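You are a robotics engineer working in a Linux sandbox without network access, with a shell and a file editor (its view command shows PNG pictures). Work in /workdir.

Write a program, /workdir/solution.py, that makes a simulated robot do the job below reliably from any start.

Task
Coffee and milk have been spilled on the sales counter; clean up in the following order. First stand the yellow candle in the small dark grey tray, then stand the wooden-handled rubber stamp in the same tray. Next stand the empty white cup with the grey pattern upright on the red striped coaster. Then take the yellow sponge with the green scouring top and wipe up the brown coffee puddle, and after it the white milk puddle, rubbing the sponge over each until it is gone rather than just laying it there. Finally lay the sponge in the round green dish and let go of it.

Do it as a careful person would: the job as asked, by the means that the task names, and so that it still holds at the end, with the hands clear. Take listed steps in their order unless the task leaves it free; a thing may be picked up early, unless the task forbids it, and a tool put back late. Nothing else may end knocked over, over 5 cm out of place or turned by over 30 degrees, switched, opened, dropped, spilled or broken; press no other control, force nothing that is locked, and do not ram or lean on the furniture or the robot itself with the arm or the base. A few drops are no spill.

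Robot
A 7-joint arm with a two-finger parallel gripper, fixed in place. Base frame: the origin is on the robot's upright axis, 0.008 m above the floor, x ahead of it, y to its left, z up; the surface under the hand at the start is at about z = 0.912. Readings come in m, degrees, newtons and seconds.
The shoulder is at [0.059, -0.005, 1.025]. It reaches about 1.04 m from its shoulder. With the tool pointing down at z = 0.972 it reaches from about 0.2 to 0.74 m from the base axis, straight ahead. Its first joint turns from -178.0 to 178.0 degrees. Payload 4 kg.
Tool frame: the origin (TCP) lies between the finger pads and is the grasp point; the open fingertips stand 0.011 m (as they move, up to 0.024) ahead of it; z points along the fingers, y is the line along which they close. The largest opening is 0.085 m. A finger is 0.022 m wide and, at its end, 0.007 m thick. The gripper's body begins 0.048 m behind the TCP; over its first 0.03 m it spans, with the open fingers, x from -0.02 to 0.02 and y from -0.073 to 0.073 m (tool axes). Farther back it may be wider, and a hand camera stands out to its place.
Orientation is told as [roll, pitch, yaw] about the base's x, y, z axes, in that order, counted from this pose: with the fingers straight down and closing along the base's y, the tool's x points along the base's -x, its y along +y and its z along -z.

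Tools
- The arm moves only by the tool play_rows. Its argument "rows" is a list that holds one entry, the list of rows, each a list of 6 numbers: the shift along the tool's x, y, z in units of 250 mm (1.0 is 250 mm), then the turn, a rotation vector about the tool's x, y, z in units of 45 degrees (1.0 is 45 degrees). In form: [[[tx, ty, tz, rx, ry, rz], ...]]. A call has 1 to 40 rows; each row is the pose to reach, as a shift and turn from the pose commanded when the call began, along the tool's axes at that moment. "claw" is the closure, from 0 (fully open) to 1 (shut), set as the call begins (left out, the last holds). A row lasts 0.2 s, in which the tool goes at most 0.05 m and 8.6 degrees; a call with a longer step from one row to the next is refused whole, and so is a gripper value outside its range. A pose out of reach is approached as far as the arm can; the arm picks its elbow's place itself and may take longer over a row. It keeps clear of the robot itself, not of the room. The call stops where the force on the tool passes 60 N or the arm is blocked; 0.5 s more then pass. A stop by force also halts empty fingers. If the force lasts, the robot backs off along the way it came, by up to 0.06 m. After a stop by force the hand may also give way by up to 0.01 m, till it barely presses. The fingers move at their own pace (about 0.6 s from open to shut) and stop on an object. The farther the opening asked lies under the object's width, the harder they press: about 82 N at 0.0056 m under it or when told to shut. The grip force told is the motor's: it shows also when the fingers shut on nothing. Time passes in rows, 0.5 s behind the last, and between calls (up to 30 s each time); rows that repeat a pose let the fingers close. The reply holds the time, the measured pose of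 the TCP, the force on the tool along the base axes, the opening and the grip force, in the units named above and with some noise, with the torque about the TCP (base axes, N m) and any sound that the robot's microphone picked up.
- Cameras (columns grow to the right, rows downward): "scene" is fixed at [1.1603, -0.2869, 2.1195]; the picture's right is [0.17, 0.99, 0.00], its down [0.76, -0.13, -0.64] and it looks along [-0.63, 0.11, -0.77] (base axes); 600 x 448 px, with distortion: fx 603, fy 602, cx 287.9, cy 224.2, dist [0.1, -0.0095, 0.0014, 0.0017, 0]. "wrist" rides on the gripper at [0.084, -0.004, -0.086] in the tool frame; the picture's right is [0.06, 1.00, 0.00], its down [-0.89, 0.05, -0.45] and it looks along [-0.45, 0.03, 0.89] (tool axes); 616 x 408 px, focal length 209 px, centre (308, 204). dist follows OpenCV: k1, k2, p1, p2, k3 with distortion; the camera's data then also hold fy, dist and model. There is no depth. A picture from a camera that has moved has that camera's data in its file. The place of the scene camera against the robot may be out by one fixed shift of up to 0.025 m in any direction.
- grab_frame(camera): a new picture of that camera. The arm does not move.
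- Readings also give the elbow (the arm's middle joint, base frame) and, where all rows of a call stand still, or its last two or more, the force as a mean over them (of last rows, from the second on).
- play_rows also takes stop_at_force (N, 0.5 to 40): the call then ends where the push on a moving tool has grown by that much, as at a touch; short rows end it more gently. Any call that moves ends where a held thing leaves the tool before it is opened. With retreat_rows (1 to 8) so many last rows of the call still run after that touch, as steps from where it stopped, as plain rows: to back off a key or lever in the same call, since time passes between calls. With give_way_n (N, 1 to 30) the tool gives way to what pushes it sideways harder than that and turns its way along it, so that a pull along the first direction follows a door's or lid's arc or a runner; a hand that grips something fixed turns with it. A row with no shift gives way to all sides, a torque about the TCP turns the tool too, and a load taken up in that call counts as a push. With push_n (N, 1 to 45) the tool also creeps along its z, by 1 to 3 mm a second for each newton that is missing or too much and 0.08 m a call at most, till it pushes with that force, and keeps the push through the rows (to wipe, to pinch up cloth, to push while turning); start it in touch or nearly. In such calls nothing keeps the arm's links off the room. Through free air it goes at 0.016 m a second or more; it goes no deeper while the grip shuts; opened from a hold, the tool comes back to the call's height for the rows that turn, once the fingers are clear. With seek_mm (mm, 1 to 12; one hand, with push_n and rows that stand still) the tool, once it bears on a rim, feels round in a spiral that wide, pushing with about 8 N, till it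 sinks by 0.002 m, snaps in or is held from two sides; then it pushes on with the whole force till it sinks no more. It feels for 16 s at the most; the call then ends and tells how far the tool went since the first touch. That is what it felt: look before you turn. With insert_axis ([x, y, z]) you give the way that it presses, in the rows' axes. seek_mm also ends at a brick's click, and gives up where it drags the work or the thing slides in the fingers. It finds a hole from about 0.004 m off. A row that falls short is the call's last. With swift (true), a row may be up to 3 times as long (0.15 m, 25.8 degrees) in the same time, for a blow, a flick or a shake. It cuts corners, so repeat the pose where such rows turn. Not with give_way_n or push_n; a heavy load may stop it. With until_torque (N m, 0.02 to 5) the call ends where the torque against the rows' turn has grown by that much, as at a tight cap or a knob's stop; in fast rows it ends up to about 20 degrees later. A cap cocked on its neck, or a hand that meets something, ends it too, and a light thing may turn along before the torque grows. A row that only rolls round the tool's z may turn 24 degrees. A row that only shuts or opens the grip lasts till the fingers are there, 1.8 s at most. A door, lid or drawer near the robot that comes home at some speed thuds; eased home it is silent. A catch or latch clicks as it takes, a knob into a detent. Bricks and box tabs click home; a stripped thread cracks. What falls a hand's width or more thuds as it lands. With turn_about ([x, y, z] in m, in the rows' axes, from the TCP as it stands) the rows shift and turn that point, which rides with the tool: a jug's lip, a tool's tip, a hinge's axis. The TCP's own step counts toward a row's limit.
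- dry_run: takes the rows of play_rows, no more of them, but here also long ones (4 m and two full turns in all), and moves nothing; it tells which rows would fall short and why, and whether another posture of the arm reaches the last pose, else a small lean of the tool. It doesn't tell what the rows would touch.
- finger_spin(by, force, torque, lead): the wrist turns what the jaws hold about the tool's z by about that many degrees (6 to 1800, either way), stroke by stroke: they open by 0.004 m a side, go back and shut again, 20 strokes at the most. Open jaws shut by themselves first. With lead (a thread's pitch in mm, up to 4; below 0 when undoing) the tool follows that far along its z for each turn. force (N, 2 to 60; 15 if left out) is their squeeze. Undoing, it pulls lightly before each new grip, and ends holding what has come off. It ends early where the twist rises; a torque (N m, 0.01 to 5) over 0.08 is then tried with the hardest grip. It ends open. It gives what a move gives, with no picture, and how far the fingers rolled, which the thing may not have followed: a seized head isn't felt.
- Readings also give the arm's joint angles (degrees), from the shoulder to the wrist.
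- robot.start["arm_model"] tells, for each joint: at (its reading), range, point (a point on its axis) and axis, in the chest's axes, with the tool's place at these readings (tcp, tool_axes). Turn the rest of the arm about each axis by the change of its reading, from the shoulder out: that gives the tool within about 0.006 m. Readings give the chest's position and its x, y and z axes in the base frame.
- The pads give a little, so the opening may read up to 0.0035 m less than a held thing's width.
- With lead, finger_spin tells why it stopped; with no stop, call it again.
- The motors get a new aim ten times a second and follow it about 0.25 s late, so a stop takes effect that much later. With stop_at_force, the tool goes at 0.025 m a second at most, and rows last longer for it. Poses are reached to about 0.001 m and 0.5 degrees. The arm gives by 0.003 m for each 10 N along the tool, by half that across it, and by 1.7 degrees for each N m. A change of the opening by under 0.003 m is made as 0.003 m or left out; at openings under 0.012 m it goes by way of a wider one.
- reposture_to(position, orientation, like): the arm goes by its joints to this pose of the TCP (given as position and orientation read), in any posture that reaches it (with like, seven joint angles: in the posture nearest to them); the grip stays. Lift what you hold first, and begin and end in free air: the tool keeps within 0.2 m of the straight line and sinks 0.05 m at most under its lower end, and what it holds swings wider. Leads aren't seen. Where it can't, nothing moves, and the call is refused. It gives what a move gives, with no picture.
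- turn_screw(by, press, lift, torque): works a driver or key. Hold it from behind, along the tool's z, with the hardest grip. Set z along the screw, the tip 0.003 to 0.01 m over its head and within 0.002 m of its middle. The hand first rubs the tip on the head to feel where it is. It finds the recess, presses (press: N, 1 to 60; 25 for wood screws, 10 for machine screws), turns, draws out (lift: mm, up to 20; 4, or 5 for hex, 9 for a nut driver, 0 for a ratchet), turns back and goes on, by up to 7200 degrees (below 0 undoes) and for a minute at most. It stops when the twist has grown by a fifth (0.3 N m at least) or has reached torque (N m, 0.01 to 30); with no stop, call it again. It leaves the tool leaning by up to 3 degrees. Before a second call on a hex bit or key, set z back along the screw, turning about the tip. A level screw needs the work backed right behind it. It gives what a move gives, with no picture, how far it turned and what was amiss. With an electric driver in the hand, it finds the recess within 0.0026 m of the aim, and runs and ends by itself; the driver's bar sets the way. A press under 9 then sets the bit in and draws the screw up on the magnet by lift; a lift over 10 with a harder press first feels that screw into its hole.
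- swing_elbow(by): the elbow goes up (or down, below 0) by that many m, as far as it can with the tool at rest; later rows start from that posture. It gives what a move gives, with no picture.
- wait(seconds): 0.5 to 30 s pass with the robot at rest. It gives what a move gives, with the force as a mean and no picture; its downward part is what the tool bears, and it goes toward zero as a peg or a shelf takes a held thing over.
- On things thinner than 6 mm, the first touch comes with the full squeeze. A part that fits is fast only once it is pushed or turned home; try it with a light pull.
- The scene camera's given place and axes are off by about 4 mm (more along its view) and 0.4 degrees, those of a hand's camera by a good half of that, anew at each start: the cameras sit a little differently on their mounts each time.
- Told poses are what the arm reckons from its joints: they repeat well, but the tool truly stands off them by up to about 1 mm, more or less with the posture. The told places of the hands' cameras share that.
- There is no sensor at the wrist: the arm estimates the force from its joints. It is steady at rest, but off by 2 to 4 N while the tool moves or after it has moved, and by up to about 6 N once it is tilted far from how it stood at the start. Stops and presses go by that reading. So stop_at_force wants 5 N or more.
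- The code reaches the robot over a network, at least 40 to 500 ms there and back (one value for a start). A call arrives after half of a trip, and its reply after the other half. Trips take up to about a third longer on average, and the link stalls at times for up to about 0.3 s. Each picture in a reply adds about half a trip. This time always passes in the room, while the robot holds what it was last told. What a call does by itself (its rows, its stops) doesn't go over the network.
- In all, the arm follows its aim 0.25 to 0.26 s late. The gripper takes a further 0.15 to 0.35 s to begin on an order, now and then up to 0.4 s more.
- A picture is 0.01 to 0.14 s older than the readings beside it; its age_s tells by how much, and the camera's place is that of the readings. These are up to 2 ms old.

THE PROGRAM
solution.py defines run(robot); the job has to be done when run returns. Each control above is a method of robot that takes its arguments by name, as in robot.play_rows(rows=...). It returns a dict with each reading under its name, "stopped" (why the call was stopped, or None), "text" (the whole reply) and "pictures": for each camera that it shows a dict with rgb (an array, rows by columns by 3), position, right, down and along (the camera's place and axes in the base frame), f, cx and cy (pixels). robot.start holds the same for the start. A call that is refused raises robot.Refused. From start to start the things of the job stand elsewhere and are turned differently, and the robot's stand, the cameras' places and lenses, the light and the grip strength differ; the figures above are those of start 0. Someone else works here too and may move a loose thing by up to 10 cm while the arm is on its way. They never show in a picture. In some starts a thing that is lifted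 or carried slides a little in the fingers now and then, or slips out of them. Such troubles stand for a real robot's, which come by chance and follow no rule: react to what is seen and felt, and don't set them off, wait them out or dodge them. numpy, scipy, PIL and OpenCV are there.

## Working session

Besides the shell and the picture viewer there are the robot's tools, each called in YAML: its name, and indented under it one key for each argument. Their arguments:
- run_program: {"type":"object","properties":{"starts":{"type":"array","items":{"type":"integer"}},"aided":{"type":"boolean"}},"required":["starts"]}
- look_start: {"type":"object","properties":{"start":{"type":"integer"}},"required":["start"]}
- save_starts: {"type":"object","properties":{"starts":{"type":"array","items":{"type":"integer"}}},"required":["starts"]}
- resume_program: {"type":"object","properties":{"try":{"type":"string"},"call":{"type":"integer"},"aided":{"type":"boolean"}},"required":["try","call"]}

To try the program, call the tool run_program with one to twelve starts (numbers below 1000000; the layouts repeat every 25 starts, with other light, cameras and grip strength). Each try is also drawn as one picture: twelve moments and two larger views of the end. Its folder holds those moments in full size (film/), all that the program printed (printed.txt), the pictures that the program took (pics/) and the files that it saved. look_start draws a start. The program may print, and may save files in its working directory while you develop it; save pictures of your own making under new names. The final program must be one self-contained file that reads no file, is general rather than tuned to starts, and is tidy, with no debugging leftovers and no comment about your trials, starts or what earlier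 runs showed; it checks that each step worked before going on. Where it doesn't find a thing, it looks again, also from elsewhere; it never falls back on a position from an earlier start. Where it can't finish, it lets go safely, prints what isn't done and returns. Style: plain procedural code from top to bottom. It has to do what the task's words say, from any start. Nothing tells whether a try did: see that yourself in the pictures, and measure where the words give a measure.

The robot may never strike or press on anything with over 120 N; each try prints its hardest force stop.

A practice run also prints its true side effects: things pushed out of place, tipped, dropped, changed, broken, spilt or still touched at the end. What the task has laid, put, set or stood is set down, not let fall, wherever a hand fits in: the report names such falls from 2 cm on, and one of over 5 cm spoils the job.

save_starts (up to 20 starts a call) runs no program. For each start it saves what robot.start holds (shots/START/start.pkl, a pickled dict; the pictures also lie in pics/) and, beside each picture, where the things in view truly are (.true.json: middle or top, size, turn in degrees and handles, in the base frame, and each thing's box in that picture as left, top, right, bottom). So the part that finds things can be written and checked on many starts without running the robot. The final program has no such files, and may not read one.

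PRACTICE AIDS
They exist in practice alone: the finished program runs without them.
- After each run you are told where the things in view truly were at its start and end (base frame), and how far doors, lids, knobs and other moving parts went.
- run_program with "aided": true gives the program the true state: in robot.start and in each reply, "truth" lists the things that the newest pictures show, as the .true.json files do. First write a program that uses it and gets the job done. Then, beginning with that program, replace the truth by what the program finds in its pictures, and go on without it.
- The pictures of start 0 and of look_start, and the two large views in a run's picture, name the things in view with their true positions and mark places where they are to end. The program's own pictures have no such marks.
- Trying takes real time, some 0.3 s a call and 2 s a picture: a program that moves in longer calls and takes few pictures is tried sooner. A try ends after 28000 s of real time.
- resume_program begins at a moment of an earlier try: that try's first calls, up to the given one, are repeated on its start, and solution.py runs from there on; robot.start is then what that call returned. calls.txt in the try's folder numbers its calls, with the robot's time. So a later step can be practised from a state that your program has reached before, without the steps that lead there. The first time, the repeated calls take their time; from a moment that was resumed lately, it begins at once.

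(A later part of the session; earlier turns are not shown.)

```bash
cd /workdir; ls; ls runs | tail -30; wc dev/main.py; sed -n 1,400p dev/main.py
```

```text
dev
pics
runs
shots
solution.py
start0
025_start160
025_start165
025_start174
025_start177
025_start192
025_start36
025_start38
025_start47
026_start112
026_start157
026_start158
026_start168
026_start177
026_start199
026_start51
026_start53
026_start54
026_start56
026_start59
026_start69
027_start199
027_start35
027_start54
027_start55
027_start58
027_start60
027_start62
027_start66
027_start71
027_start73
 1159  7138 56408 dev/main.py
"""Tidy the sales counter: candle and stamp into the tray, cup onto the coaster, wipe up, sponge into the dish.

Lengths are in metres and angles in degrees. A pose of the hand is [x, y, z, heading, lean, roll]: the heading is
the side that the hand camera stands out to, the lean is about the line on which the fingers close, and the roll is
across that line.
"""
import contextlib
import itertools

import cv2
import numpy as np
from scipy.sparse import coo_matrix
from scipy.sparse.csgraph import dijkstra
from scipy.spatial import cKDTree
from scipy.spatial.transform import Rotation

# The arm.
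SHOULDER = np.array([0.06, 0.0, 1.025])
UPPER_ARM, FOREARM, HAND = 0.421, 0.314, 0.31
FULL_OPENING = 0.085
TIPS = 0.023  # how far the nearly shut fingertips stand ahead of the TCP
CAMERA_IN_HAND = np.array([0.08, 0.0, -0.084])
FINGERS_DOWN = np.diag([-1.0, 1.0, -1.0])
TURNS = np.arange(-150, 151, 15)  # headings to choose from, counted from the bearing
FARTHEST = 0.88  # nothing on the counter can be taken beyond this distance from the shoulder
HAND_COLOUR = np.array([1.0, 0.8, 0.7])  # red, green and blue of the grey gripper over wood in plain light

# Level outlines by which things are found: (height, length, width). Without a width it is a circle; several
# widths are spread evenly from the thing's foot to its top.
HANDLE = (0.015, 0.013, 0.016, 0.021, 0.026, 0.030, 0.031, 0.029, 0.023, 0.008)
OUTLINES = {
    "candle": [(0.089, 0.056, None)],
    "stamp": [(0.063, 0.0295, None), (0.015, 0.060, 0.0285)],
    "cup": [(0.075, 0.069, None), (0.075, 0.078, None)],
    "sponge": [(0.032, 0.090, 0.060)],
    "tray": [(0.016, 0.200, 0.110)],
    "coaster": [(0.006, 0.110, 0.110)],
    "dish": [(0.022, 0.180, None)],
    "keypad": [(0.115, 0.304, 0.210)],
    "lying candle": [(0.028, 0.093, 0.056)],
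    "lying stamp": [(0.016, 0.078, (0.063,) * 4 + HANDLE)],
    "propped stamp": [(0.022, 0.076, (0.034,) * 4 + HANDLE)],
    "lying cup": [(0.034, 0.080, (0.040, 0.068, 0.079, 0.080, 0.074))],
}
TOPS = {"candle": 0.095, "stamp": 0.08, "cup": 0.076, "sponge": 0.032, "tray": 0.02, "coaster": 0.01, "dish": 0.034,
        "lying candle": 0.056, "lying stamp": 0.034, "propped stamp": 0.06, "lying cup": 0.075}
# Ranges of hue (as a difference from the counter's wood), saturation and brightness (as shares of the wood's).
COLOURS = {
    "wood": ((-9, 9), (0.5, 1.4), (0.55, 2)),
    "candle": ((6, 48), (0.24, 2), (0.25, 2)),
    "stamp": ((-3, 24), (0.42, 1.15), (0.15, 2)),
    "cup": ((-180, 180), (0, 0.7), (0.15, 2)),
    "lying cup": ((-180, 180), (0, 0.62), (0.55, 2)),
    "sponge": ((50, 150), (0.4, 2), (0.05, 1.1)),
    "tray": ((-45, 45), (0, 0.7), (0.1, 0.75)),
    "coaster": ((-45, -11), (0.85, 2), (0.1, 1.2)),
    "dish": ((7, 45), (0.45, 1.5), (0.12, 0.96)),
    "keypad": ((-180, 180), (0, 0.5), (0.8, 3)),
    "coffee": ((-24, 8), (1.06, 2), (0.18, 0.84)),
    "milk": ((-180, 180), (0, 0.45), (0.6, 3)),
}
# Things to carry: height of the grasp, opening on the way in, width between the pads, opening asked to hold it.
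GRASPS = {
    "candle": (0.068, 0.082, 0.056, 0.044),
    "stamp": (0.064, 0.056, 0.030, 0.018),
    "cup": (0.062, 0.085, 0.078, 0.064),
    "sponge": (0.032, 0.078, 0.060, 0.040),
}
# How far from its middle towards its top a lying thing is taken.
LYING_GRASPS = {"candle": 0.012, "stamp": 0.022, "cup": 0.012}
SPONGE_SOLE = np.array(list(itertools.product(np.linspace(-0.048, 0.048, 5), (-0.032, 0, 0.032), (0.032,))))
INSIDE_HEIGHT = {"tray": 0.006, "coaster": 0.006, "dish": 0.007}
# The cash register and the wall behind it, from the keypad's middle: (front, back, half width, height).
REGISTER = [(-0.149, 0.25, 0.17, 0.09), (-0.107, 0.11, 0.153, 0.118), (-0.092, 0.06, 0.138, 0.135),
            (0.105, 0.22, 0.155, 0.23), (0.3, 1.0, 2.0, 0.3)]
SURE = {"candle": 0.33, "stamp": 0.29, "cup": 0.35}  # outlines that are easily mistaken need a higher score
CLEARANCE = 0.02  # left under the hand and what it carries
WARY_CLEARANCE = 0.035  # the same once things are not where they were seen
MAP_CELL = 0.005


class Trouble(Exception):
    """A step went wrong in a way that another attempt may put right."""


# Geometry

def wrap(angle):
    return (angle + 180) % 360 - 180


def unit(angle):
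    return np.array([np.cos(np.radians(angle)), np.sin(np.radians(angle))])


def bearing(point):
    return np.degrees(np.arctan2(point[..., 1] - SHOULDER[1], point[..., 0] - SHOULDER[0]))


def radius(point):
    return np.linalg.norm(point[:2] - SHOULDER[:2])


def around(angle, distance, z, lean):
    """The pose at that bearing and distance from the shoulder, with the camera outwards."""
    return np.array([*SHOULDER[:2] + distance * unit(angle), z, angle, lean, 0.0])


def tool_axes(pose):
    return Rotation.from_euler("ZYX", np.asarray(pose)[..., 3:] * (1, -1, 1) + (0, 0, 180), degrees=True).as_matrix()


def grid(middle, span, cell):
    steps = np.arange(-round(span / cell), round(span / cell) + 1) * cell
    return np.dstack(np.meshgrid(middle[0] + steps, middle[1] + steps)).astype(np.float32)


MAP = grid((0.35, 0.0), 0.9, MAP_CELL)


def on_map(layer, xy):
    at = np.rint((xy[..., :2] - MAP[0, 0]) / MAP_CELL).astype(int).clip(0, len(MAP) - 1)
    return layer[at[..., 1], at[..., 0]]


def disc(size, cell=MAP_CELL):
    return (np.linalg.norm(grid((0, 0), size, cell), axis=-1) <= size + cell / 4).astype(np.uint8)


def outside_by(xy, thing):
    """How far points lie outside a thing's outline; below zero they are inside."""
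    _, length, width = OUTLINES[thing["shape"]][-1]
    offset = xy - thing["xy"]
    if width is None:
        return np.linalg.norm(offset, axis=-1) - thing["scale"] * length / 2
    return np.maximum(np.abs(offset @ unit(thing["yaw"])) - thing["scale"] * length / 2,
                      np.abs(offset @ unit(thing["yaw"] + 90)) - thing["scale"] * np.max(width) / 2)


def spare_reach(pose):
    """How much farther the arm could stretch at a pose, or at each of several; below zero it is out of reach."""
    along = tool_axes(pose)[..., 2]
    wrist = pose[..., :3] - HAND * along
    distance = np.linalg.norm(wrist - SHOULDER, axis=-1)
    fold = np.arccos(np.clip((distance ** 2 + FOREARM ** 2 - UPPER_ARM ** 2) / (2 * distance * FOREARM), -1, 1))
    slope = np.arcsin((wrist[..., 2] - SHOULDER[2]) / distance) - fold
    forearm = np.stack([*np.cos(slope) * unit(bearing(wrist)), np.sin(slope)], -1)
    bend = np.degrees(np.arccos((along * forearm).sum(-1).clip(-1, 1)))
    at_limit = (bend > 113) | (distance < 0.29) | (np.abs(pose[..., 3] - bearing(wrist)) > 162)
    return np.where(at_limit, -0.05, UPPER_ARM + FOREARM - 0.012 - distance)


def hand_parts(opening):
    """Corners of the gripper's convex parts in tool axes, each from two sections (half x, inner y, outer y, z)."""
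    y = opening / 2
    tip = 0.024 - 0.013 * (max(opening, 0) / FULL_OPENING) ** 2.5
    pad = ((0.012, y, y + 0.008, tip), (0.014, y, y + 0.016, tip - 0.040))
    link = ((0.020, y - 0.002, y + 0.027, tip - 0.038), (0.020, y / 2, 0.063 + y / 4, tip - 0.070))
    knuckle = (link[1], (0.020, 0.0, 0.063 + y / 4, -0.078))
    palm = ((0.024, 0.0, 0.035, -0.047), (0.040, 0.0, 0.045, -0.075))
    return [np.array([(sx * x, side * v, z) for x, a, b, z in part for sx in (-1, 1) for v in (a, b)])
            for part in (pad, link, knuckle, palm) for side in (-1, 1)]


def hand_points(opening):
    """Points on the outside of the gripper, the wrist and the cameras, in tool axes."""
    points = [part[:4] + share * (part[4:] - part[:4]) for part in hand_parts(opening) for share in (0, 0.33, 0.67, 1)]
    points.append([(*0.047 * unit(a), z) for a in range(0, 360, 30) for z in (-0.1, -0.14, -0.2)])
    points.append(list(itertools.product((0.06, 0.085, 0.11), (-0.028, 0, 0.028), (-0.07, -0.11))))
    points.append(list(itertools.product((0.075,), (-0.048, 0, 0.048), (-0.135,))))
    return np.vstack(points)


# Motion

def measured(job):
    turn = Rotation.from_euler("xyz", job["reading"]["orientation"], degrees=True).as_matrix()
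    return np.array(job["reading"]["position"]), turn @ FINGERS_DOWN


def here(job):
    position, axes = measured(job)
    heading, lean, roll = Rotation.from_matrix(axes).as_euler("ZYX", degrees=True)
    by_joint = bearing(position) + job["reading"]["joint angles"][6]
    return np.array([*position, by_joint + wrap(heading - by_joint), -lean, wrap(roll - 180)])


def raised(pose, by):
    return pose + [0, 0, by, 0, 0, 0]


def steps_to(start, goal, speed, turn=38):
    change = goal - start
    count = int(np.ceil(5 * max(np.linalg.norm(change[:3]) / speed, np.linalg.norm(change[3:]) / turn, 0.2)))
    return [start + change * k / count for k in range(1, count + 1)]


def through(goals, speed):
    return [goals[0]] + [pose for start, goal in zip(goals, goals[1:]) for pose in steps_to(start, goal, speed)]


def play(job, poses, **options):
    """Run through the poses, one a row. Returns why the arm stopped early, or None."""
    while poses:
        position, axes = measured(job)
        count = min(40, sum(1 for _ in itertools.takewhile(lambda p: abs(p[3] - poses[0][3]) < 160, poses)))
        rows = [[*axes.T @ (p[:3] - position) / 0.25,
                 *Rotation.from_matrix(axes.T @ tool_axes(p)).as_rotvec(degrees=True) / 45] for p in poses[:count]]
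        job["reading"] = job["robot"].play_rows(rows=[np.array(rows).tolist()], **options)
        if job["held"] and not holds(job, job["held"]):
            name, job["held"] = job["held"], None
            job["things"][name]["xy"] = here(job)[:2]
            raise Trouble(f"the {name} slipped out of the fingers")
        if job["reading"]["stopped"]:
            return job["reading"]["stopped"]
        if np.linalg.norm(measured(job)[0] - poses[count - 1][:3]) > 0.015:
            return "it fell short of its aim"
        poses = poses[count:]
    return None


def move(job, *goals, speed=0.15, **options):
    stopped = play(job, through([here(job), *goals], speed)[1:], **options)
    if stopped:
        raise Trouble(f"the arm stopped: {stopped}")


def travel(job, goal):
    """Go up, round the shoulder above everything on the counter, and on to the goal."""
    start, way = here(job), []
    for share in np.linspace(0, 1, 2 + int(abs(bearing(goal) - bearing(start)) / 25)):
        pose = start + share * (goal - start)
        angle, distance = (f(start) + share * (f(goal) - f(start)) for f in (bearing, radius))
        pose[:2] = SHOULDER[:2] + distance * unit(angle)
        way.append(pose)
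    high = max(job["counter"] + 0.17, *clear_heights(job, through(way, 0.05)))
    move(job, *[within_reach(raised(pose, max(high - pose[2], 0))) for pose in way], goal, speed=0.2)


def within_reach(pose):
    """The pose, drawn in towards the shoulder as far as is needed."""
    pose = pose.copy()
    while spare_reach(pose) < 0 and radius(pose) > 0.4:
        pose[:2] -= 0.01 * unit(bearing(pose))
    return pose


def straighten(job, pose):
    """If the arm finds a way, go to the pose with the elbow up and with upper arm and forearm untwisted."""
    orientation = Rotation.from_matrix(tool_axes(pose) @ FINGERS_DOWN).as_euler("xyz", degrees=True)
    with contextlib.suppress(job["robot"].Refused):
        job["reading"] = job["robot"].reposture_to(position=pose[:3].tolist(), orientation=orientation.tolist(),
                                                   like=[float(bearing(pose)), 0, 0, 70, 0, 90, 0])


def set_opening(job, opening):
    claw = float(np.clip(1 - opening / FULL_OPENING, 0, 1))
    job["reading"] = job["robot"].play_rows(rows=[[[0.0] * 6] * 4], claw=claw)


def holds(job, name):
    return job["reading"]["grip_force"] > 1.5 and 0.003 < job["reading"]["grip_width"] < GRASPS[name][2] + 0.012


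def touch_down(job, depth):
    """Lower the hand gently, by that much at most, until it stops twice at one height. Returns whether it did."""
    lowest, last = raised(here(job), -depth), np.inf
    while play(job, steps_to(here(job), lowest, 0.008), stop_at_force=6):
        if last - here(job)[2] < 0.0015:
            return True
        last = here(job)[2]
    return False


# Pictures

def project(view, points):
    x, y, z = np.moveaxis((np.asarray(points, np.float32) - view["position"]) @ view["axes"], -1, 0)
    scale = np.float32(view["f"]) / np.maximum(z, 1e-3)
    return np.stack([view["cx"] - 0.5 + x * scale, view["cy"] - 0.5 + y * scale], -1).astype(np.float32)


def corners(job, name):
    """Points round a thing where it was last seen."""
    thing = job["things"][name]
    _, length, width = OUTLINES[thing["shape"]][-1]
    if width is None or thing["shape"] == "stamp":
        rim = [(length / 2 + 0.004) * unit(angle) for angle in range(0, 360, 30)]
    else:
        along, across = (length / 2 + 0.002) * unit(thing["yaw"]), (np.max(width) / 2 + 0.002) * unit(thing["yaw"] + 90)
        rim = [u * along + v * across for u in np.linspace(-1, 1, 5) for v in (-1, 0, 1)]
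    foot = foot_height(job, name, thing["xy"])
    return np.array([(*thing["xy"] + point, foot + z) for point in rim for z in (0, TOPS[thing["shape"]] + 0.004)])


def hiding(view, bodies):
    """The view with these convex bodies marked as not seen."""
    seen = np.ones_like(view["seen"])
    for body in bodies:
        cv2.fillConvexPoly(seen, cv2.convexHull(project(view, body).clip(-5000, 5000).astype(np.int32)), 0)
    return dict(view, seen=seen * view["seen"])


def toned(job, view):
    """The view with its colours freed of the light's cast and set against the wood's."""
    hue, saturation, value = cv2.split(cv2.cvtColor(np.minimum(view["rgb"] * job["gains"], 1), cv2.COLOR_RGB2HSV))
    wood = (hue > 10) & (hue < 36) & (saturation > 0.45) & (view["seen"] > 0)
    if wood.mean() > 0.01:
        wood &= value > 0.7 * np.percentile(value[wood], 97)
        job["wood"] = [np.median(channel[wood]) for channel in (hue, saturation, value)]
    hue = wrap(hue - job["wood"][0])
    hue[(view["rgb"][..., 0] > 0.97) & (hue > 8)] = 8  # burnt-out red makes wood look yellow
    return dict(view, tone=np.dstack([hue, saturation / job["wood"][1], value / job["wood"][2]]))


def make_view(job, picture):
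    """A hand camera picture with its camera's data, and with what the hand and its load hide marked."""
    rgb = cv2.GaussianBlur(np.asarray(picture["rgb"], np.float32) / 255, (0, 0), 0.7)
    view = {key: picture[key] for key in ("f", "cx", "cy")}
    view.update(rgb=rgb, log=np.log(rgb + 0.12), seen=np.ones(rgb.shape[:2], np.float32),
                position=np.array(picture["position"], np.float32),
                axes=np.array([picture["right"], picture["down"], picture["along"]], np.float32).T)
    position, axes = measured(job)
    parts = hand_parts(job["reading"]["grip_width"]) + ([job["grasp"]["corners"]] if job["held"] else [])
    view = hiding(view, [position + part @ axes.T for part in parts])
    return toned(job, dict(view, seen=cv2.erode(view["seen"], np.ones((11, 11)))))


def white_balance(views):
    """Gains for red, green and blue that undo the cast which the light gives the gripper."""
    hand = sum(np.median(view["rgb"][cv2.dilate(view["seen"], np.ones((41, 41))) == 0], 0) for view in views)
    return np.float32((HAND_COLOUR * hand[0] / hand) ** 0.7)


def snap(job):
    return make_view(job, job["robot"].grab_frame(camera="wrist")["pictures"]["wrist"])


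def look_from(job, pose):
    """Take a picture from that pose, or from as near to it as reach and room allow."""
    pose = within_reach(pose)
    pose[2] = max(pose[2], clear_heights(job, [pose])[0])
    pose = within_reach(pose)
    travel(job, pose)
    if abs(job["reading"]["joint angles"][2]) > 45:
        straighten(job, pose)
    return snap(job)


def look_past_load(job, xy):
    """Take a picture of a place from a new side, keeping what is held level, low and over the counter."""
    start, grasp, choices = here(job), job["grasp"]["pose"], []
    back = 0.025 + 0.001 * grasp[4]
    poses = [np.array([*xy + side * unit(heading + 90) - back * unit(heading), grasp[2], heading, grasp[4], 0])
             for heading in bearing(xy) + TURNS for side in (-0.12, 0.12)]
    for pose, height, inside in zip(poses, clear_heights(job, poses), well_inside(job, np.array(poses))):
        awkward = spare_reach(pose) < 0.01 or not inside or np.linalg.norm(pose[:2] - start[:2]) < 0.07
        choices.append((height + 0.2 * awkward + abs(pose[3] - start[3]) / 10000, pose))
    return carry(job, cheapest(choices)[1])


def look_at(job, xy, side=0.0):
    """Take a picture of a place on the counter from that far to one side."""
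    pose = around(bearing(xy), 0, 0, np.interp(radius(xy), (0.3, 0.45, 0.8), (10, 22, 35)))
    pose[:3] = [*xy, job["counter"]] - tool_axes(pose) @ (CAMERA_IN_HAND + [-0.07, side, 0.335])
    return look_from(job, pose)


def look_down_on(job, xy):
    """Take a picture with the camera straight over a place on the counter."""
    pose = around(bearing(xy), 0, 0, np.interp(radius(xy), (0.45, 0.8), (10, 30)))
    pose[:3] = [*xy, job["counter"] + 0.26] - tool_axes(pose) @ CAMERA_IN_HAND
    return look_from(job, pose)


def look_round(job, xy):
    """Pictures of a place from either side, so that glare and the hand's shadow lie differently in each."""
    return [look_at(job, xy, side) for side in (-0.12, 0, 0.12)]


def coloured(view, name):
    low, high = np.array(COLOURS.get(name, COLOURS[name.split()[-1]]), float).T
    return (cv2.inRange(view["tone"], low, high) > 0).astype(np.float32)


def from_above(view, xy, z, *images):
    """What is seen of a level plane, then each of the images laid out on that plane."""
    where = project(view, np.dstack([xy, np.full(xy.shape[:2], z, np.float32)])).clip(-9, 2000)
    return [cv2.remap(image, where, None, cv2.INTER_LINEAR) for image in (view["seen"], *images)]


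# Finding things

def edges_and_colour(views, name, xy, z, cell):
    """On a level plane: edges that the views agree on (by doubled angle), the thing's colour, and what is seen."""
    edges = np.zeros(xy.shape, np.float32)
    colour, total = np.zeros((2, *xy.shape[:2]), np.float32)
    for view in views:
        seen, log, fits = from_above(view, xy, z, view["log"], coloured(view, name))
        above = float(view["position"][2] - z)
```

```bash
cd /workdir; sed -n 400,790p dev/main.py
```

```text
        above = float(view["position"][2] - z)
        weight = cv2.erode(seen, np.ones((5, 5))) / (1 + ((xy - view["position"][:2]) ** 2).sum(-1) / above ** 2) ** 2
        per_pixel = max(1.0, above / view["f"] / cell) / 8
        log = cv2.GaussianBlur(log, (0, 0), 0.7)
        dx, dy = cv2.Sobel(log, -1, 1, 0, scale=per_pixel), cv2.Sobel(log, -1, 0, 1, scale=per_pixel)
        xx, yy, mixed = (dx * dx).sum(-1), (dy * dy).sum(-1), (dx * dy).sum(-1)
        edges += np.dstack([xx - yy, 2 * mixed]) * (weight / (cv2.dilate(xx + yy, None) + 0.03 ** 2))[..., None]
        colour += fits * weight
        total += weight
    return edges / (total[..., None] + 0.01), colour / (total + 0.01), total / (total + 0.01)


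def template(length, width, yaw, cell):
    """Kernels of an outline: its line, its normal's direction, its inside, and the stretch that each cell is on."""
    xy = grid((0, 0), np.hypot(length, np.max(width)) / 2 + 3 * cell, cell)
    if not np.any(width):
        distance, normal = np.linalg.norm(xy, axis=-1) - length / 2, np.arctan2(xy[..., 1], xy[..., 0])
        stretch = np.floor(normal / np.pi * 3) % 6
    else:
        u, v = xy @ unit(yaw), xy @ unit(yaw + 90)
        stations = np.linspace(-length / 2, length / 2, np.size(width))
        behind, ahead = (np.interp(u + step, stations, np.ravel(width) / 2) for step in (-0.001, 0.001))
        slope = np.arctan2(ahead - behind, 0.002)
        past_end, past_side = np.abs(u) - length / 2, (np.abs(v) - (behind + ahead) / 2) * np.cos(slope)
        distance = np.maximum(past_end, past_side)
        normal = np.radians(yaw) + (np.pi / 2 + np.sign(v) * slope) * (past_side > past_end)
        stretch = np.where(past_side > past_end, 2 + (v > 0), u > 0)
    return np.exp(-0.5 * (distance / (0.7 * cell)) ** 2), normal, (distance < 0) / (distance < 0).sum(), stretch


def spread(image, kernel):
    return cv2.filter2D(image, -1, kernel.astype(np.float32), borderType=cv2.BORDER_CONSTANT)


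def match(views, name, foot, middle, span, cell, yaws, scales, all_round):
    """For places round the middle, the best (score, yaw, scale). With all_round, every stretch has to show."""
    xy = grid(middle, span + OUTLINES[name][-1][1] * 0.8, cell)
    layers = [edges_and_colour(views, name, xy, foot + height, cell) for height, _, _ in OUTLINES[name]]
    best = np.zeros((*xy.shape[:2], 3))
    for yaw, scale in itertools.product(yaws if OUTLINES[name][-1][2] else [0], scales):
        outline, colour = [], []
        for (_, length, width), (edges, fits, seen) in zip(OUTLINES[name], layers):
            line, normal, inside, stretch = template(length * scale, np.multiply(width or 0, scale), yaw, cell)
            for part in [line * (stretch == k) for k in np.unique(stretch)] if all_round else [line]:
                part = part / part.sum()
                shown = spread(edges[..., 0], part * np.cos(2 * normal))
                shown += spread(edges[..., 1], part * np.sin(2 * normal))
                outline.append(np.log(np.clip(shown + 0.2 * (1 - spread(seen, part)), 0.02, 0.6)))
            colour.append(spread(fits, inside) / np.maximum(spread(seen, inside), 0.2))
        if all_round and name == "stamp":
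            outline = np.sort(outline, 0)[1:]  # its knob hides a stretch of its base
        score = np.exp(np.mean(outline, 0)) * np.minimum(np.mean(colour, 0) / 0.8, 1)
        better = score > best[..., 0]
        best[better, 0], best[better, 1:] = score[better], (yaw, scale)
    best[np.abs(xy - middle).max(-1) > span] = 0
    return xy, best


def search_cell(name):
    return float(np.interp(OUTLINES[name][-1][1], (0.078, 0.09, 0.2, 0.3), (0.0025, 0.004, 0.004, 0.006)))


def foot_height(job, name, xy):
    """The height of what a thing at that place stands on."""
    for holder, height in INSIDE_HEIGHT.items():
        if name not in INSIDE_HEIGHT and holder in job["things"] and outside_by(xy, job["things"][holder]) < 0:
            return job["counter"] + height
    return job["counter"]


def uncluttered(job, views, shape):
    """The views without the other things that already stand in a holder."""
    placed = [name for name in GRASPS if name != job["held"] and not shape.endswith(name)
              and any(depth_in(job, name, holder) > 0 for holder in INSIDE_HEIGHT)]
    return [hiding(view, [corners(job, name) for name in placed]) for view in views]


def depth_in(job, name, holder):
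    """How far the thing's middle was last seen inside the holder's edge."""
    if name not in job["things"] or holder not in job["things"]:
        return -np.inf
    return -outside_by(job["things"][name]["xy"], job["things"][holder])


def likeliest(things):
    return max(things, key=lambda thing: thing["score"])


def sure(thing):
    return thing["score"] > SURE.get(thing["shape"], 0.24)


def refine(job, views, name, guess):
    views = uncluttered(job, views, name)
    xy, fits = match(views, name, foot_height(job, name, guess["xy"]), guess["xy"], 0.009, search_cell(name) / 2,
                     guess["yaw"] + np.arange(-6, 7, 1.5), guess["scale"] + np.array([-0.03, 0, 0.03]), True)
    at = np.unravel_index(fits[..., 0].argmax(), xy.shape[:2])
    score, yaw, scale = fits[at]
    scale = scale if name == "tray" else 1.0
    return {"shape": name, "xy": xy[at].astype(float), "yaw": yaw, "scale": scale, "score": score}


def find(job, views, name, middle=(0.35, 0.0), span=0.8):
    """The likeliest place of a thing on the counter, with its score."""
    scales = (0.93, 1.0, 1.07) if name == "tray" else (1.0,)
    yaws = range(0, 360 if np.ndim(OUTLINES[name][-1][2]) else 180, 6 if OUTLINES[name][-1][1] > 0.15 else 10)
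    views = uncluttered(job, views, name)
    xy, fits = match(views, name, job["counter"], np.array(middle), span, search_cell(name), yaws, scales, False)
    fits[~on_map(job["top"], xy) | (np.linalg.norm(xy - SHOULDER[:2], axis=-1) > FARTHEST)] = 0
    found = [{"shape": name, "xy": np.array(middle), "yaw": 0.0, "scale": 1.0, "score": 0.0}]
    enough = 0.55 * fits[..., 0].max()
    while len(found) <= 10 and fits[..., 0].max() > enough:
        at = np.unravel_index(fits[..., 0].argmax(), xy.shape[:2])
        found.append(refine(job, views, name, {"xy": xy[at], "yaw": fits[at][1], "scale": fits[at][2]}))
        fits[np.linalg.norm(xy - xy[at], axis=-1) < 0.025] = 0
    return likeliest(found)


def sweep(job):
    """Pictures of the whole counter, from near and far in turn."""
    angles = np.linspace(-75, 75, 11) * (1 if bearing(here(job)) < 0 else -1)
    return [look_from(job, around(angle, 0.33, 1.22, 10) if k % 2 else around(angle, 0.45, 1.25, 27))
            for k, angle in enumerate(angles)]


def wick_shows(job, xy, yaw):
    """Look how clearly a pale wick sticks out of that end of the lying candle."""
    view = look_down_on(job, xy + 0.06 * unit(yaw))
    along, across = np.meshgrid(np.linspace(0.046, 0.052, 7), np.linspace(-0.009, 0.009, 19))
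    strip = xy + along[..., None] * unit(yaw) + across[..., None] * unit(yaw + 90)
    blue = from_above(view, strip, job["counter"] + 0.028, view["log"])[1][..., 2].mean(1)
    return (blue[4:-4] - np.maximum(blue[:-8], blue[8:])).max()


def find_fallen(job, views, name, xy):
    """Look for a thing on its side, and then again from straight above. Its yaw points to its top."""
    shapes = [shape for shape in OUTLINES if shape.endswith(" " + name)]
    found = likeliest(find(job, views, shape, xy, 0.14) for shape in shapes)
    if found["score"] > 0.13:
        views = [look_down_on(job, found["xy"])]
        found = likeliest(find(job, views, shape, found["xy"], 0.025) for shape in shapes)
    if name == "candle" and sure(found):
        found["yaw"] = max(found["yaw"] + np.array([0, 180]), key=lambda yaw: wick_shows(job, found["xy"], yaw))
    return found


def locate(job, name):
    """Look for a thing where it was last seen, then from either side, then over the whole counter."""
    xy, may_fall = job["things"][name]["xy"], name in LYING_GRASPS
    for again in (False,) if job["held"] else (False, True):
        if again:
            views = sweep(job)
            guess = find(job, views, name)
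            if may_fall and not sure(guess):
                guess = likeliest([guess, find(job, views, "lying " + name, xy, 0.35)])
            xy = guess["xy"] if guess["score"] > 0.12 else xy
        views = []
        for side in (0.14, -0.14) if again else (0, 0.07, -0.07):
            views.append(look_past_load(job, xy) if job["held"] else look_at(job, xy, side))
            found = find(job, views[-2:], name, xy, 0.21 if side else 0.14)
            if side < 0 and again and guess["shape"] == name:
                found = likeliest([found, guess])
            if side < 0 and may_fall and not sure(found):
                found = find_fallen(job, views, name, xy)
            if sure(found) and (len(views) > 1 or np.linalg.norm(found["xy"] - xy) < 0.015):
                job["things"][name] = found
                return found
    raise Trouble(f"the {name} was not found")


def counter_height(views):
    """The height at which the grain of the wood coincides in all views."""
    xy = grid((0.4, 0), 0.7, 0.004)
    images = [(view["log"][..., 1].copy(), coloured(view, "wood")) for view in views]

    def agreement(z):
        total = squares = count = 0
        for view, pair in zip(views, images):
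            seen, log, wood = from_above(view, xy, z, *pair)
            use = cv2.erode(seen, np.ones((7, 7))) * (cv2.blur(wood, (9, 9)) > 0.4)
            grain = np.tanh((log - cv2.GaussianBlur(log, (0, 0), 2)) / 0.02) * use
            total, squares, count = total + grain, squares + grain ** 2, count + use
        return (total ** 2 - squares).sum() / (squares * (count - 1)).sum()

    z = max(np.arange(0.86, 0.98, 0.004), key=agreement)
    return float(max(z + np.linspace(-0.003, 0.003, 7), key=agreement))


def height_bound(job, views):
    """How high things on the map can be at most: a line of sight that ends on bare wood passes over them."""
    heights = np.arange(0, 0.165, 0.01)
    free = np.zeros((len(heights), *MAP.shape[:2]), bool)
    for view in views:
        wood = cv2.morphologyEx(coloured(view, "wood") * view["seen"], cv2.MORPH_OPEN, np.ones((5, 5)))
        for k, height in enumerate(heights):
            free[k] |= from_above(view, MAP, job["counter"] + height, wood)[1] > 0.9
    clear = free[:-3] & free[1:-2] & free[2:-1] & free[3:]
    clear[-1] = True
    return heights[clear.argmax(0)].astype(np.float32)


def colour_share(job, views, name, xy):
    """For places on the counter, the share of the views that show that colour there."""
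    layers = np.array([from_above(view, xy, job["counter"], coloured(view, name) * view["seen"]) for view in views])
    return layers[:, 1].sum(0) / (layers[:, 0].sum(0) + 0.01)


def open_counter(job):
    """The part of the counter's top that neither the register nor a thing of the job takes up."""
    free = cv2.erode(job["top"].astype(np.uint8), disc(0.02)) > 0
    for name, thing in job["things"].items():
        free &= outside_by(MAP, thing) > 0.008
    return free


def find_puddle(job, views, name):
    """As a layer of the map, the patch of that colour most like a puddle: broad, on bare wood, near the register."""
    wet = ((colour_share(job, views, name, MAP) > 0.45) & open_counter(job)).astype(np.uint8)
    wet = cv2.morphologyEx(cv2.morphologyEx(wet, cv2.MORPH_CLOSE, disc(0.005)), cv2.MORPH_OPEN, disc(0.01))
    wood = colour_share(job, views, "wood", MAP) > 0.3
    best, most = np.zeros_like(wet), 0.45
    for contour in cv2.findContours(wet, cv2.RETR_EXTERNAL, cv2.CHAIN_APPROX_SIMPLE)[0]:
        patch = cv2.fillConvexPoly(np.zeros_like(wet), cv2.convexHull(contour), 1)
        points, rim = MAP[patch > 0], cv2.dilate(patch, disc(0.025)) > cv2.dilate(patch, disc(0.005))
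        breadth = min(cv2.distanceTransform(patch, cv2.DIST_L2, 3).max() * MAP_CELL / 0.028, 1)
        nearness = np.interp(np.linalg.norm(points.mean(0) - job["register"]), (0.35, 0.7), (1, 0.3))
        score = wood[rim].mean() * wet[patch > 0].mean() * breadth ** 2 * nearness
        if score > most and np.ptp(points, axis=0).max() < 0.15:
            best, most = patch, score
    return best


def residue(job, views, name):
    """The points in and near a puddle's place that still show its colour, from wherever they are seen."""
    xy = grid(MAP[job["puddles"][name] > 0].mean(0), 0.09, 0.002)
    near = on_map(cv2.dilate(job["puddles"][name], disc(0.012)) * open_counter(job), xy)
    wet = (colour_share(job, views, name, xy) > 0.85) * near
    return xy[cv2.morphologyEx(wet, cv2.MORPH_OPEN, np.ones((2, 2))) > 0]


def misfit(job, view, holder):
    """The area on which the view shows bare wood inside the holder's last outline, or its colour outside."""
    place = job["things"][holder]
    xy = grid(place["xy"], 0.16, 0.002)
    seen, wood, own = from_above(uncluttered(job, [view], holder)[0], xy, job["counter"] + OUTLINES[holder][0][0],
                                 coloured(view, "wood"), coloured(view, holder))
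    distance = outside_by(xy, place)
    beside = (distance > 0.011) & (distance < 0.023) & on_map(open_counter(job) & (job["fixtures"] == 0), xy)
    wrong = seen * np.where(distance < -0.005, wood * (1 - own), own * (1 - wood) * beside)
    return cv2.morphologyEx(wrong, cv2.MORPH_OPEN, np.ones((4, 4))).sum() * 0.002 ** 2


def sag(job, view):
    """How far the held thing has slid down in the fingers, told by where the far edge of its top shows."""
    pose, slides = here(job), np.arange(-0.016, 0.042, 0.001)
    height, length, _ = max(OUTLINES[job["held"]])
    edge = pose[:2] - length / 2 * unit(pose[3] + np.linspace(-24, 24, 25)).T
    top = pose[2] - GRASPS[job["held"]][0] + height
    strip = np.vstack([from_above(view, edge[None], top - slide, view["log"])[1] for slide in slides])
    contrast = np.linalg.norm(strip[3:] - strip[:-3], axis=-1)
    sharpness = np.percentile(contrast[:-3] - contrast[3:], 25, axis=1)
    return slides[:-6][sharpness >= min(sharpness.max() / 2, 0.12)].max(initial=0)


def survey(job, views):
    """Map the counter: its height, the fixtures, the things and the puddles."""
    job["gains"] = white_balance(views)
    views = [toned(job, view) for view in views]
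    job["counter"] = counter_height(views)
    keypad = find(job, views, "keypad")
    if keypad["score"] < 0.12:
        raise Trouble("the cash register was not found")
    job["register"] = keypad["xy"]
    inward = min((wrap(keypad["yaw"] + turn) for turn in (-90, 90)), key=lambda a: abs(a - bearing(keypad["xy"])))
    depth, across = ((MAP - keypad["xy"]) @ unit(inward + turn) for turn in (0, 90))
    wood = colour_share(job, views, "wood", MAP) > 0.7
    edge = np.percentile(depth[wood & (np.abs(across) < 0.5) & (depth > -0.45)], 1)
    fixtures = np.zeros(depth.shape, np.float32)
    for front, back, half_width, height in REGISTER:
        fixtures[(depth > front) & (depth < back) & (np.abs(across) < half_width)] = height
    job["top"] = (depth > edge - 0.01) & (fixtures == 0)
    for name in (*INSIDE_HEIGHT, *GRASPS):
        job["things"][name] = find(job, views, name)
    unexplained = open_counter(job) & (depth > edge + 0.02)
    for name in ("coffee", "milk"):
        job["puddles"][name] = find_puddle(job, views, name)
        unexplained &= cv2.dilate(job["puddles"][name], disc(0.02)) == 0
    others = cv2.morphologyEx(height_bound(job, views) * unexplained, cv2.MORPH_OPEN, disc(0.01))
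    job["fixtures"] = np.maximum(fixtures, np.where(others > 0, np.maximum(others, 0.05), 0)).astype(np.float32)


# Planning

def obstacles(job, *but):
    """The heights on the counter without the named things, for each of several margins by which they are widened."""
    heights = job["fixtures"].copy()
    for name, puddle in job["puddles"].items():
        heights = np.maximum(heights, puddle * np.float32(0 if name in but else 0.003))
    for name, thing in job["things"].items():
        if name not in but and thing["score"] > 0:
            top = foot_height(job, name, thing["xy"]) - job["counter"] + TOPS[thing["shape"]]
            heights = np.maximum(heights, np.float32(top) * (outside_by(MAP, thing) < 0.002))
    return {margin: cv2.dilate(heights, disc(margin)) for margin in (0.005, 0.01, 0.02, 0.035)}


def clear_heights(job, poses, margin=0.01):
    """For each pose, the lowest height at which the hand and what it holds stay clear of what is under them."""
    poses, layer = np.array(poses), obstacles(job, job["held"])[margin]
    axes, need = tool_axes(poses), -np.inf
    for point in [*hand_points(job["reading"]["grip_width"]), *(job["grasp"]["corners"] if job["held"] else [])]:
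        offset = axes @ point
        need = np.maximum(need, on_map(layer, poses[:, :3] + offset) - offset[:, 2])
    return job["counter"] + need + (job["grasp"]["clearance"] if job["held"] else CLEARANCE)


def well_inside(job, poses):
    """For each pose, whether a thing that slipped there would stay on the counter."""
    return on_map(cv2.erode((job["top"] | (job["fixtures"] > 0)).astype(np.uint8), disc(0.06)), poses)


def crowding(job, heights, points):
    """A cost for points (in the last two axes) that come near obstacles; from about 10 on they may touch."""
    cost = 0
    for (margin, layer), weight in zip(heights.items(), (3000, 500, 80, 15)):
        under = on_map(layer, points)
        depth = np.where(under > 0, under + margin + job["counter"] - points[..., 2], 0).max(-1)
        cost = cost + weight * (np.clip(depth, 0, 0.01) + 0.1 * np.maximum(depth, 0))
    return cost


def pose_cost(job, heights, points, pose):
    spare = min(spare_reach(pose), spare_reach(raised(pose, 0.07)))
    if spare < 0:
        return 1000 - 1000 * spare
    cramped = crowding(job, heights, pose[:3] + points @ tool_axes(pose).T)
    failures = sum(np.all(np.abs(pose - failed) < (0.01, 0.01, 0.01, 25, 5, 3)) for failed in job["failed"])
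    cramped += (3 + cramped) * failures
    return cramped + 15 * max(0.08 - spare, 0) + (abs(pose[3] - bearing(pose)) / 150) ** 2 + (pose[5] / 5) ** 2


def hand_pose(job, name, xy, heading, lean, roll=0):
    """The hand's pose at a thing that stands at xy. A rolled hand also keeps a little to the side it leans to."""
    height = foot_height(job, name, xy) + GRASPS[name][0]
    return np.array([*xy - 0.0004 * roll * unit(heading + 90), height, heading, lean, roll])


def spots(job, name, holder):
    """Where the thing may be set down, the best place first: in the tray a free end, else the middle."""
    place = job["things"][holder]
    if holder != "tray":
        return [place["xy"]]
    reach = place["scale"] * OUTLINES["tray"][0][1] / 2 - (0.048 if name == "candle" else 0.053)
    ends = [place["xy"] + side * reach * unit(place["yaw"]) for side in (-1, 1)]
    other = "stamp" if name == "candle" else "candle"
    ends.sort(key=lambda end: -np.linalg.norm(end - job["things"][other]["xy"]))
    return ends[:1] if depth_in(job, other, "tray") > 0 else ends


def cheapest(choices):
    return min(choices, key=lambda choice: choice[0])


def roomy_places(job, heights):
    """A few places within easy reach where the counter is bare the farthest round, the best first."""
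    room = cv2.distanceTransform((job["top"] & (heights[0.005] == 0)).astype(np.uint8), cv2.DIST_L2, 3)
    room *= np.abs(np.linalg.norm(MAP - SHOULDER[:2], axis=-1) - 0.49) < 0.16
    room *= np.linalg.norm(MAP - job["register"], axis=-1) < 0.55
    places = []
    for _ in range(6):
        places.append(MAP.reshape(-1, 2)[room.argmax()].astype(float))
        room *= np.linalg.norm(MAP - places[-1], axis=-1) > 0.05
    return places


def plan_way(job, start, goal):
    """Poses from start to goal that go round what is high, turn where there is room and keep over the counter."""
    places = grid((start + goal) / 2, np.abs(goal - start)[:2].max() / 2 + 0.1, 0.0125)
    turns = np.linspace(start[2:], goal[2:], 2 + int(np.abs(goal - start)[3:].max() / 15))
    index = np.indices((len(turns), *places.shape[:2])).reshape(3, -1).T
    poses = np.hstack([places[index[:, 1], index[:, 2]], turns[index[:, 0]]])
    toll = 1 + 5.0 * (well_inside(job, poses) == 0)
    for margin, scale in ((0.005, 0.02), (0.02, 0.05)):
        poses[:, 2] = clear_heights(job, poses, margin)
        toll += ((poses[:, 2] - poses[:, 2].min()) / scale) ** 2 + 10000 * (spare_reach(poses) < 0)
    a, b = cKDTree(index).query_pairs(1.8, output_type="ndarray").T
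    costs = (toll[a] + toll[b]) * np.linalg.norm(index[a] - index[b], axis=1)
    first, last = (np.linalg.norm((poses - end) * (1, 1, 0, 1, 1, 1), axis=1).argmin() for end in (start, goal))
    onward = dijkstra(coo_matrix((costs, (a, b)), (len(poses),) * 2), False, last, return_predecessors=True)[1]
    nodes = [first]
    while nodes[-1] != last:
        nodes.append(onward[nodes[-1]])
```

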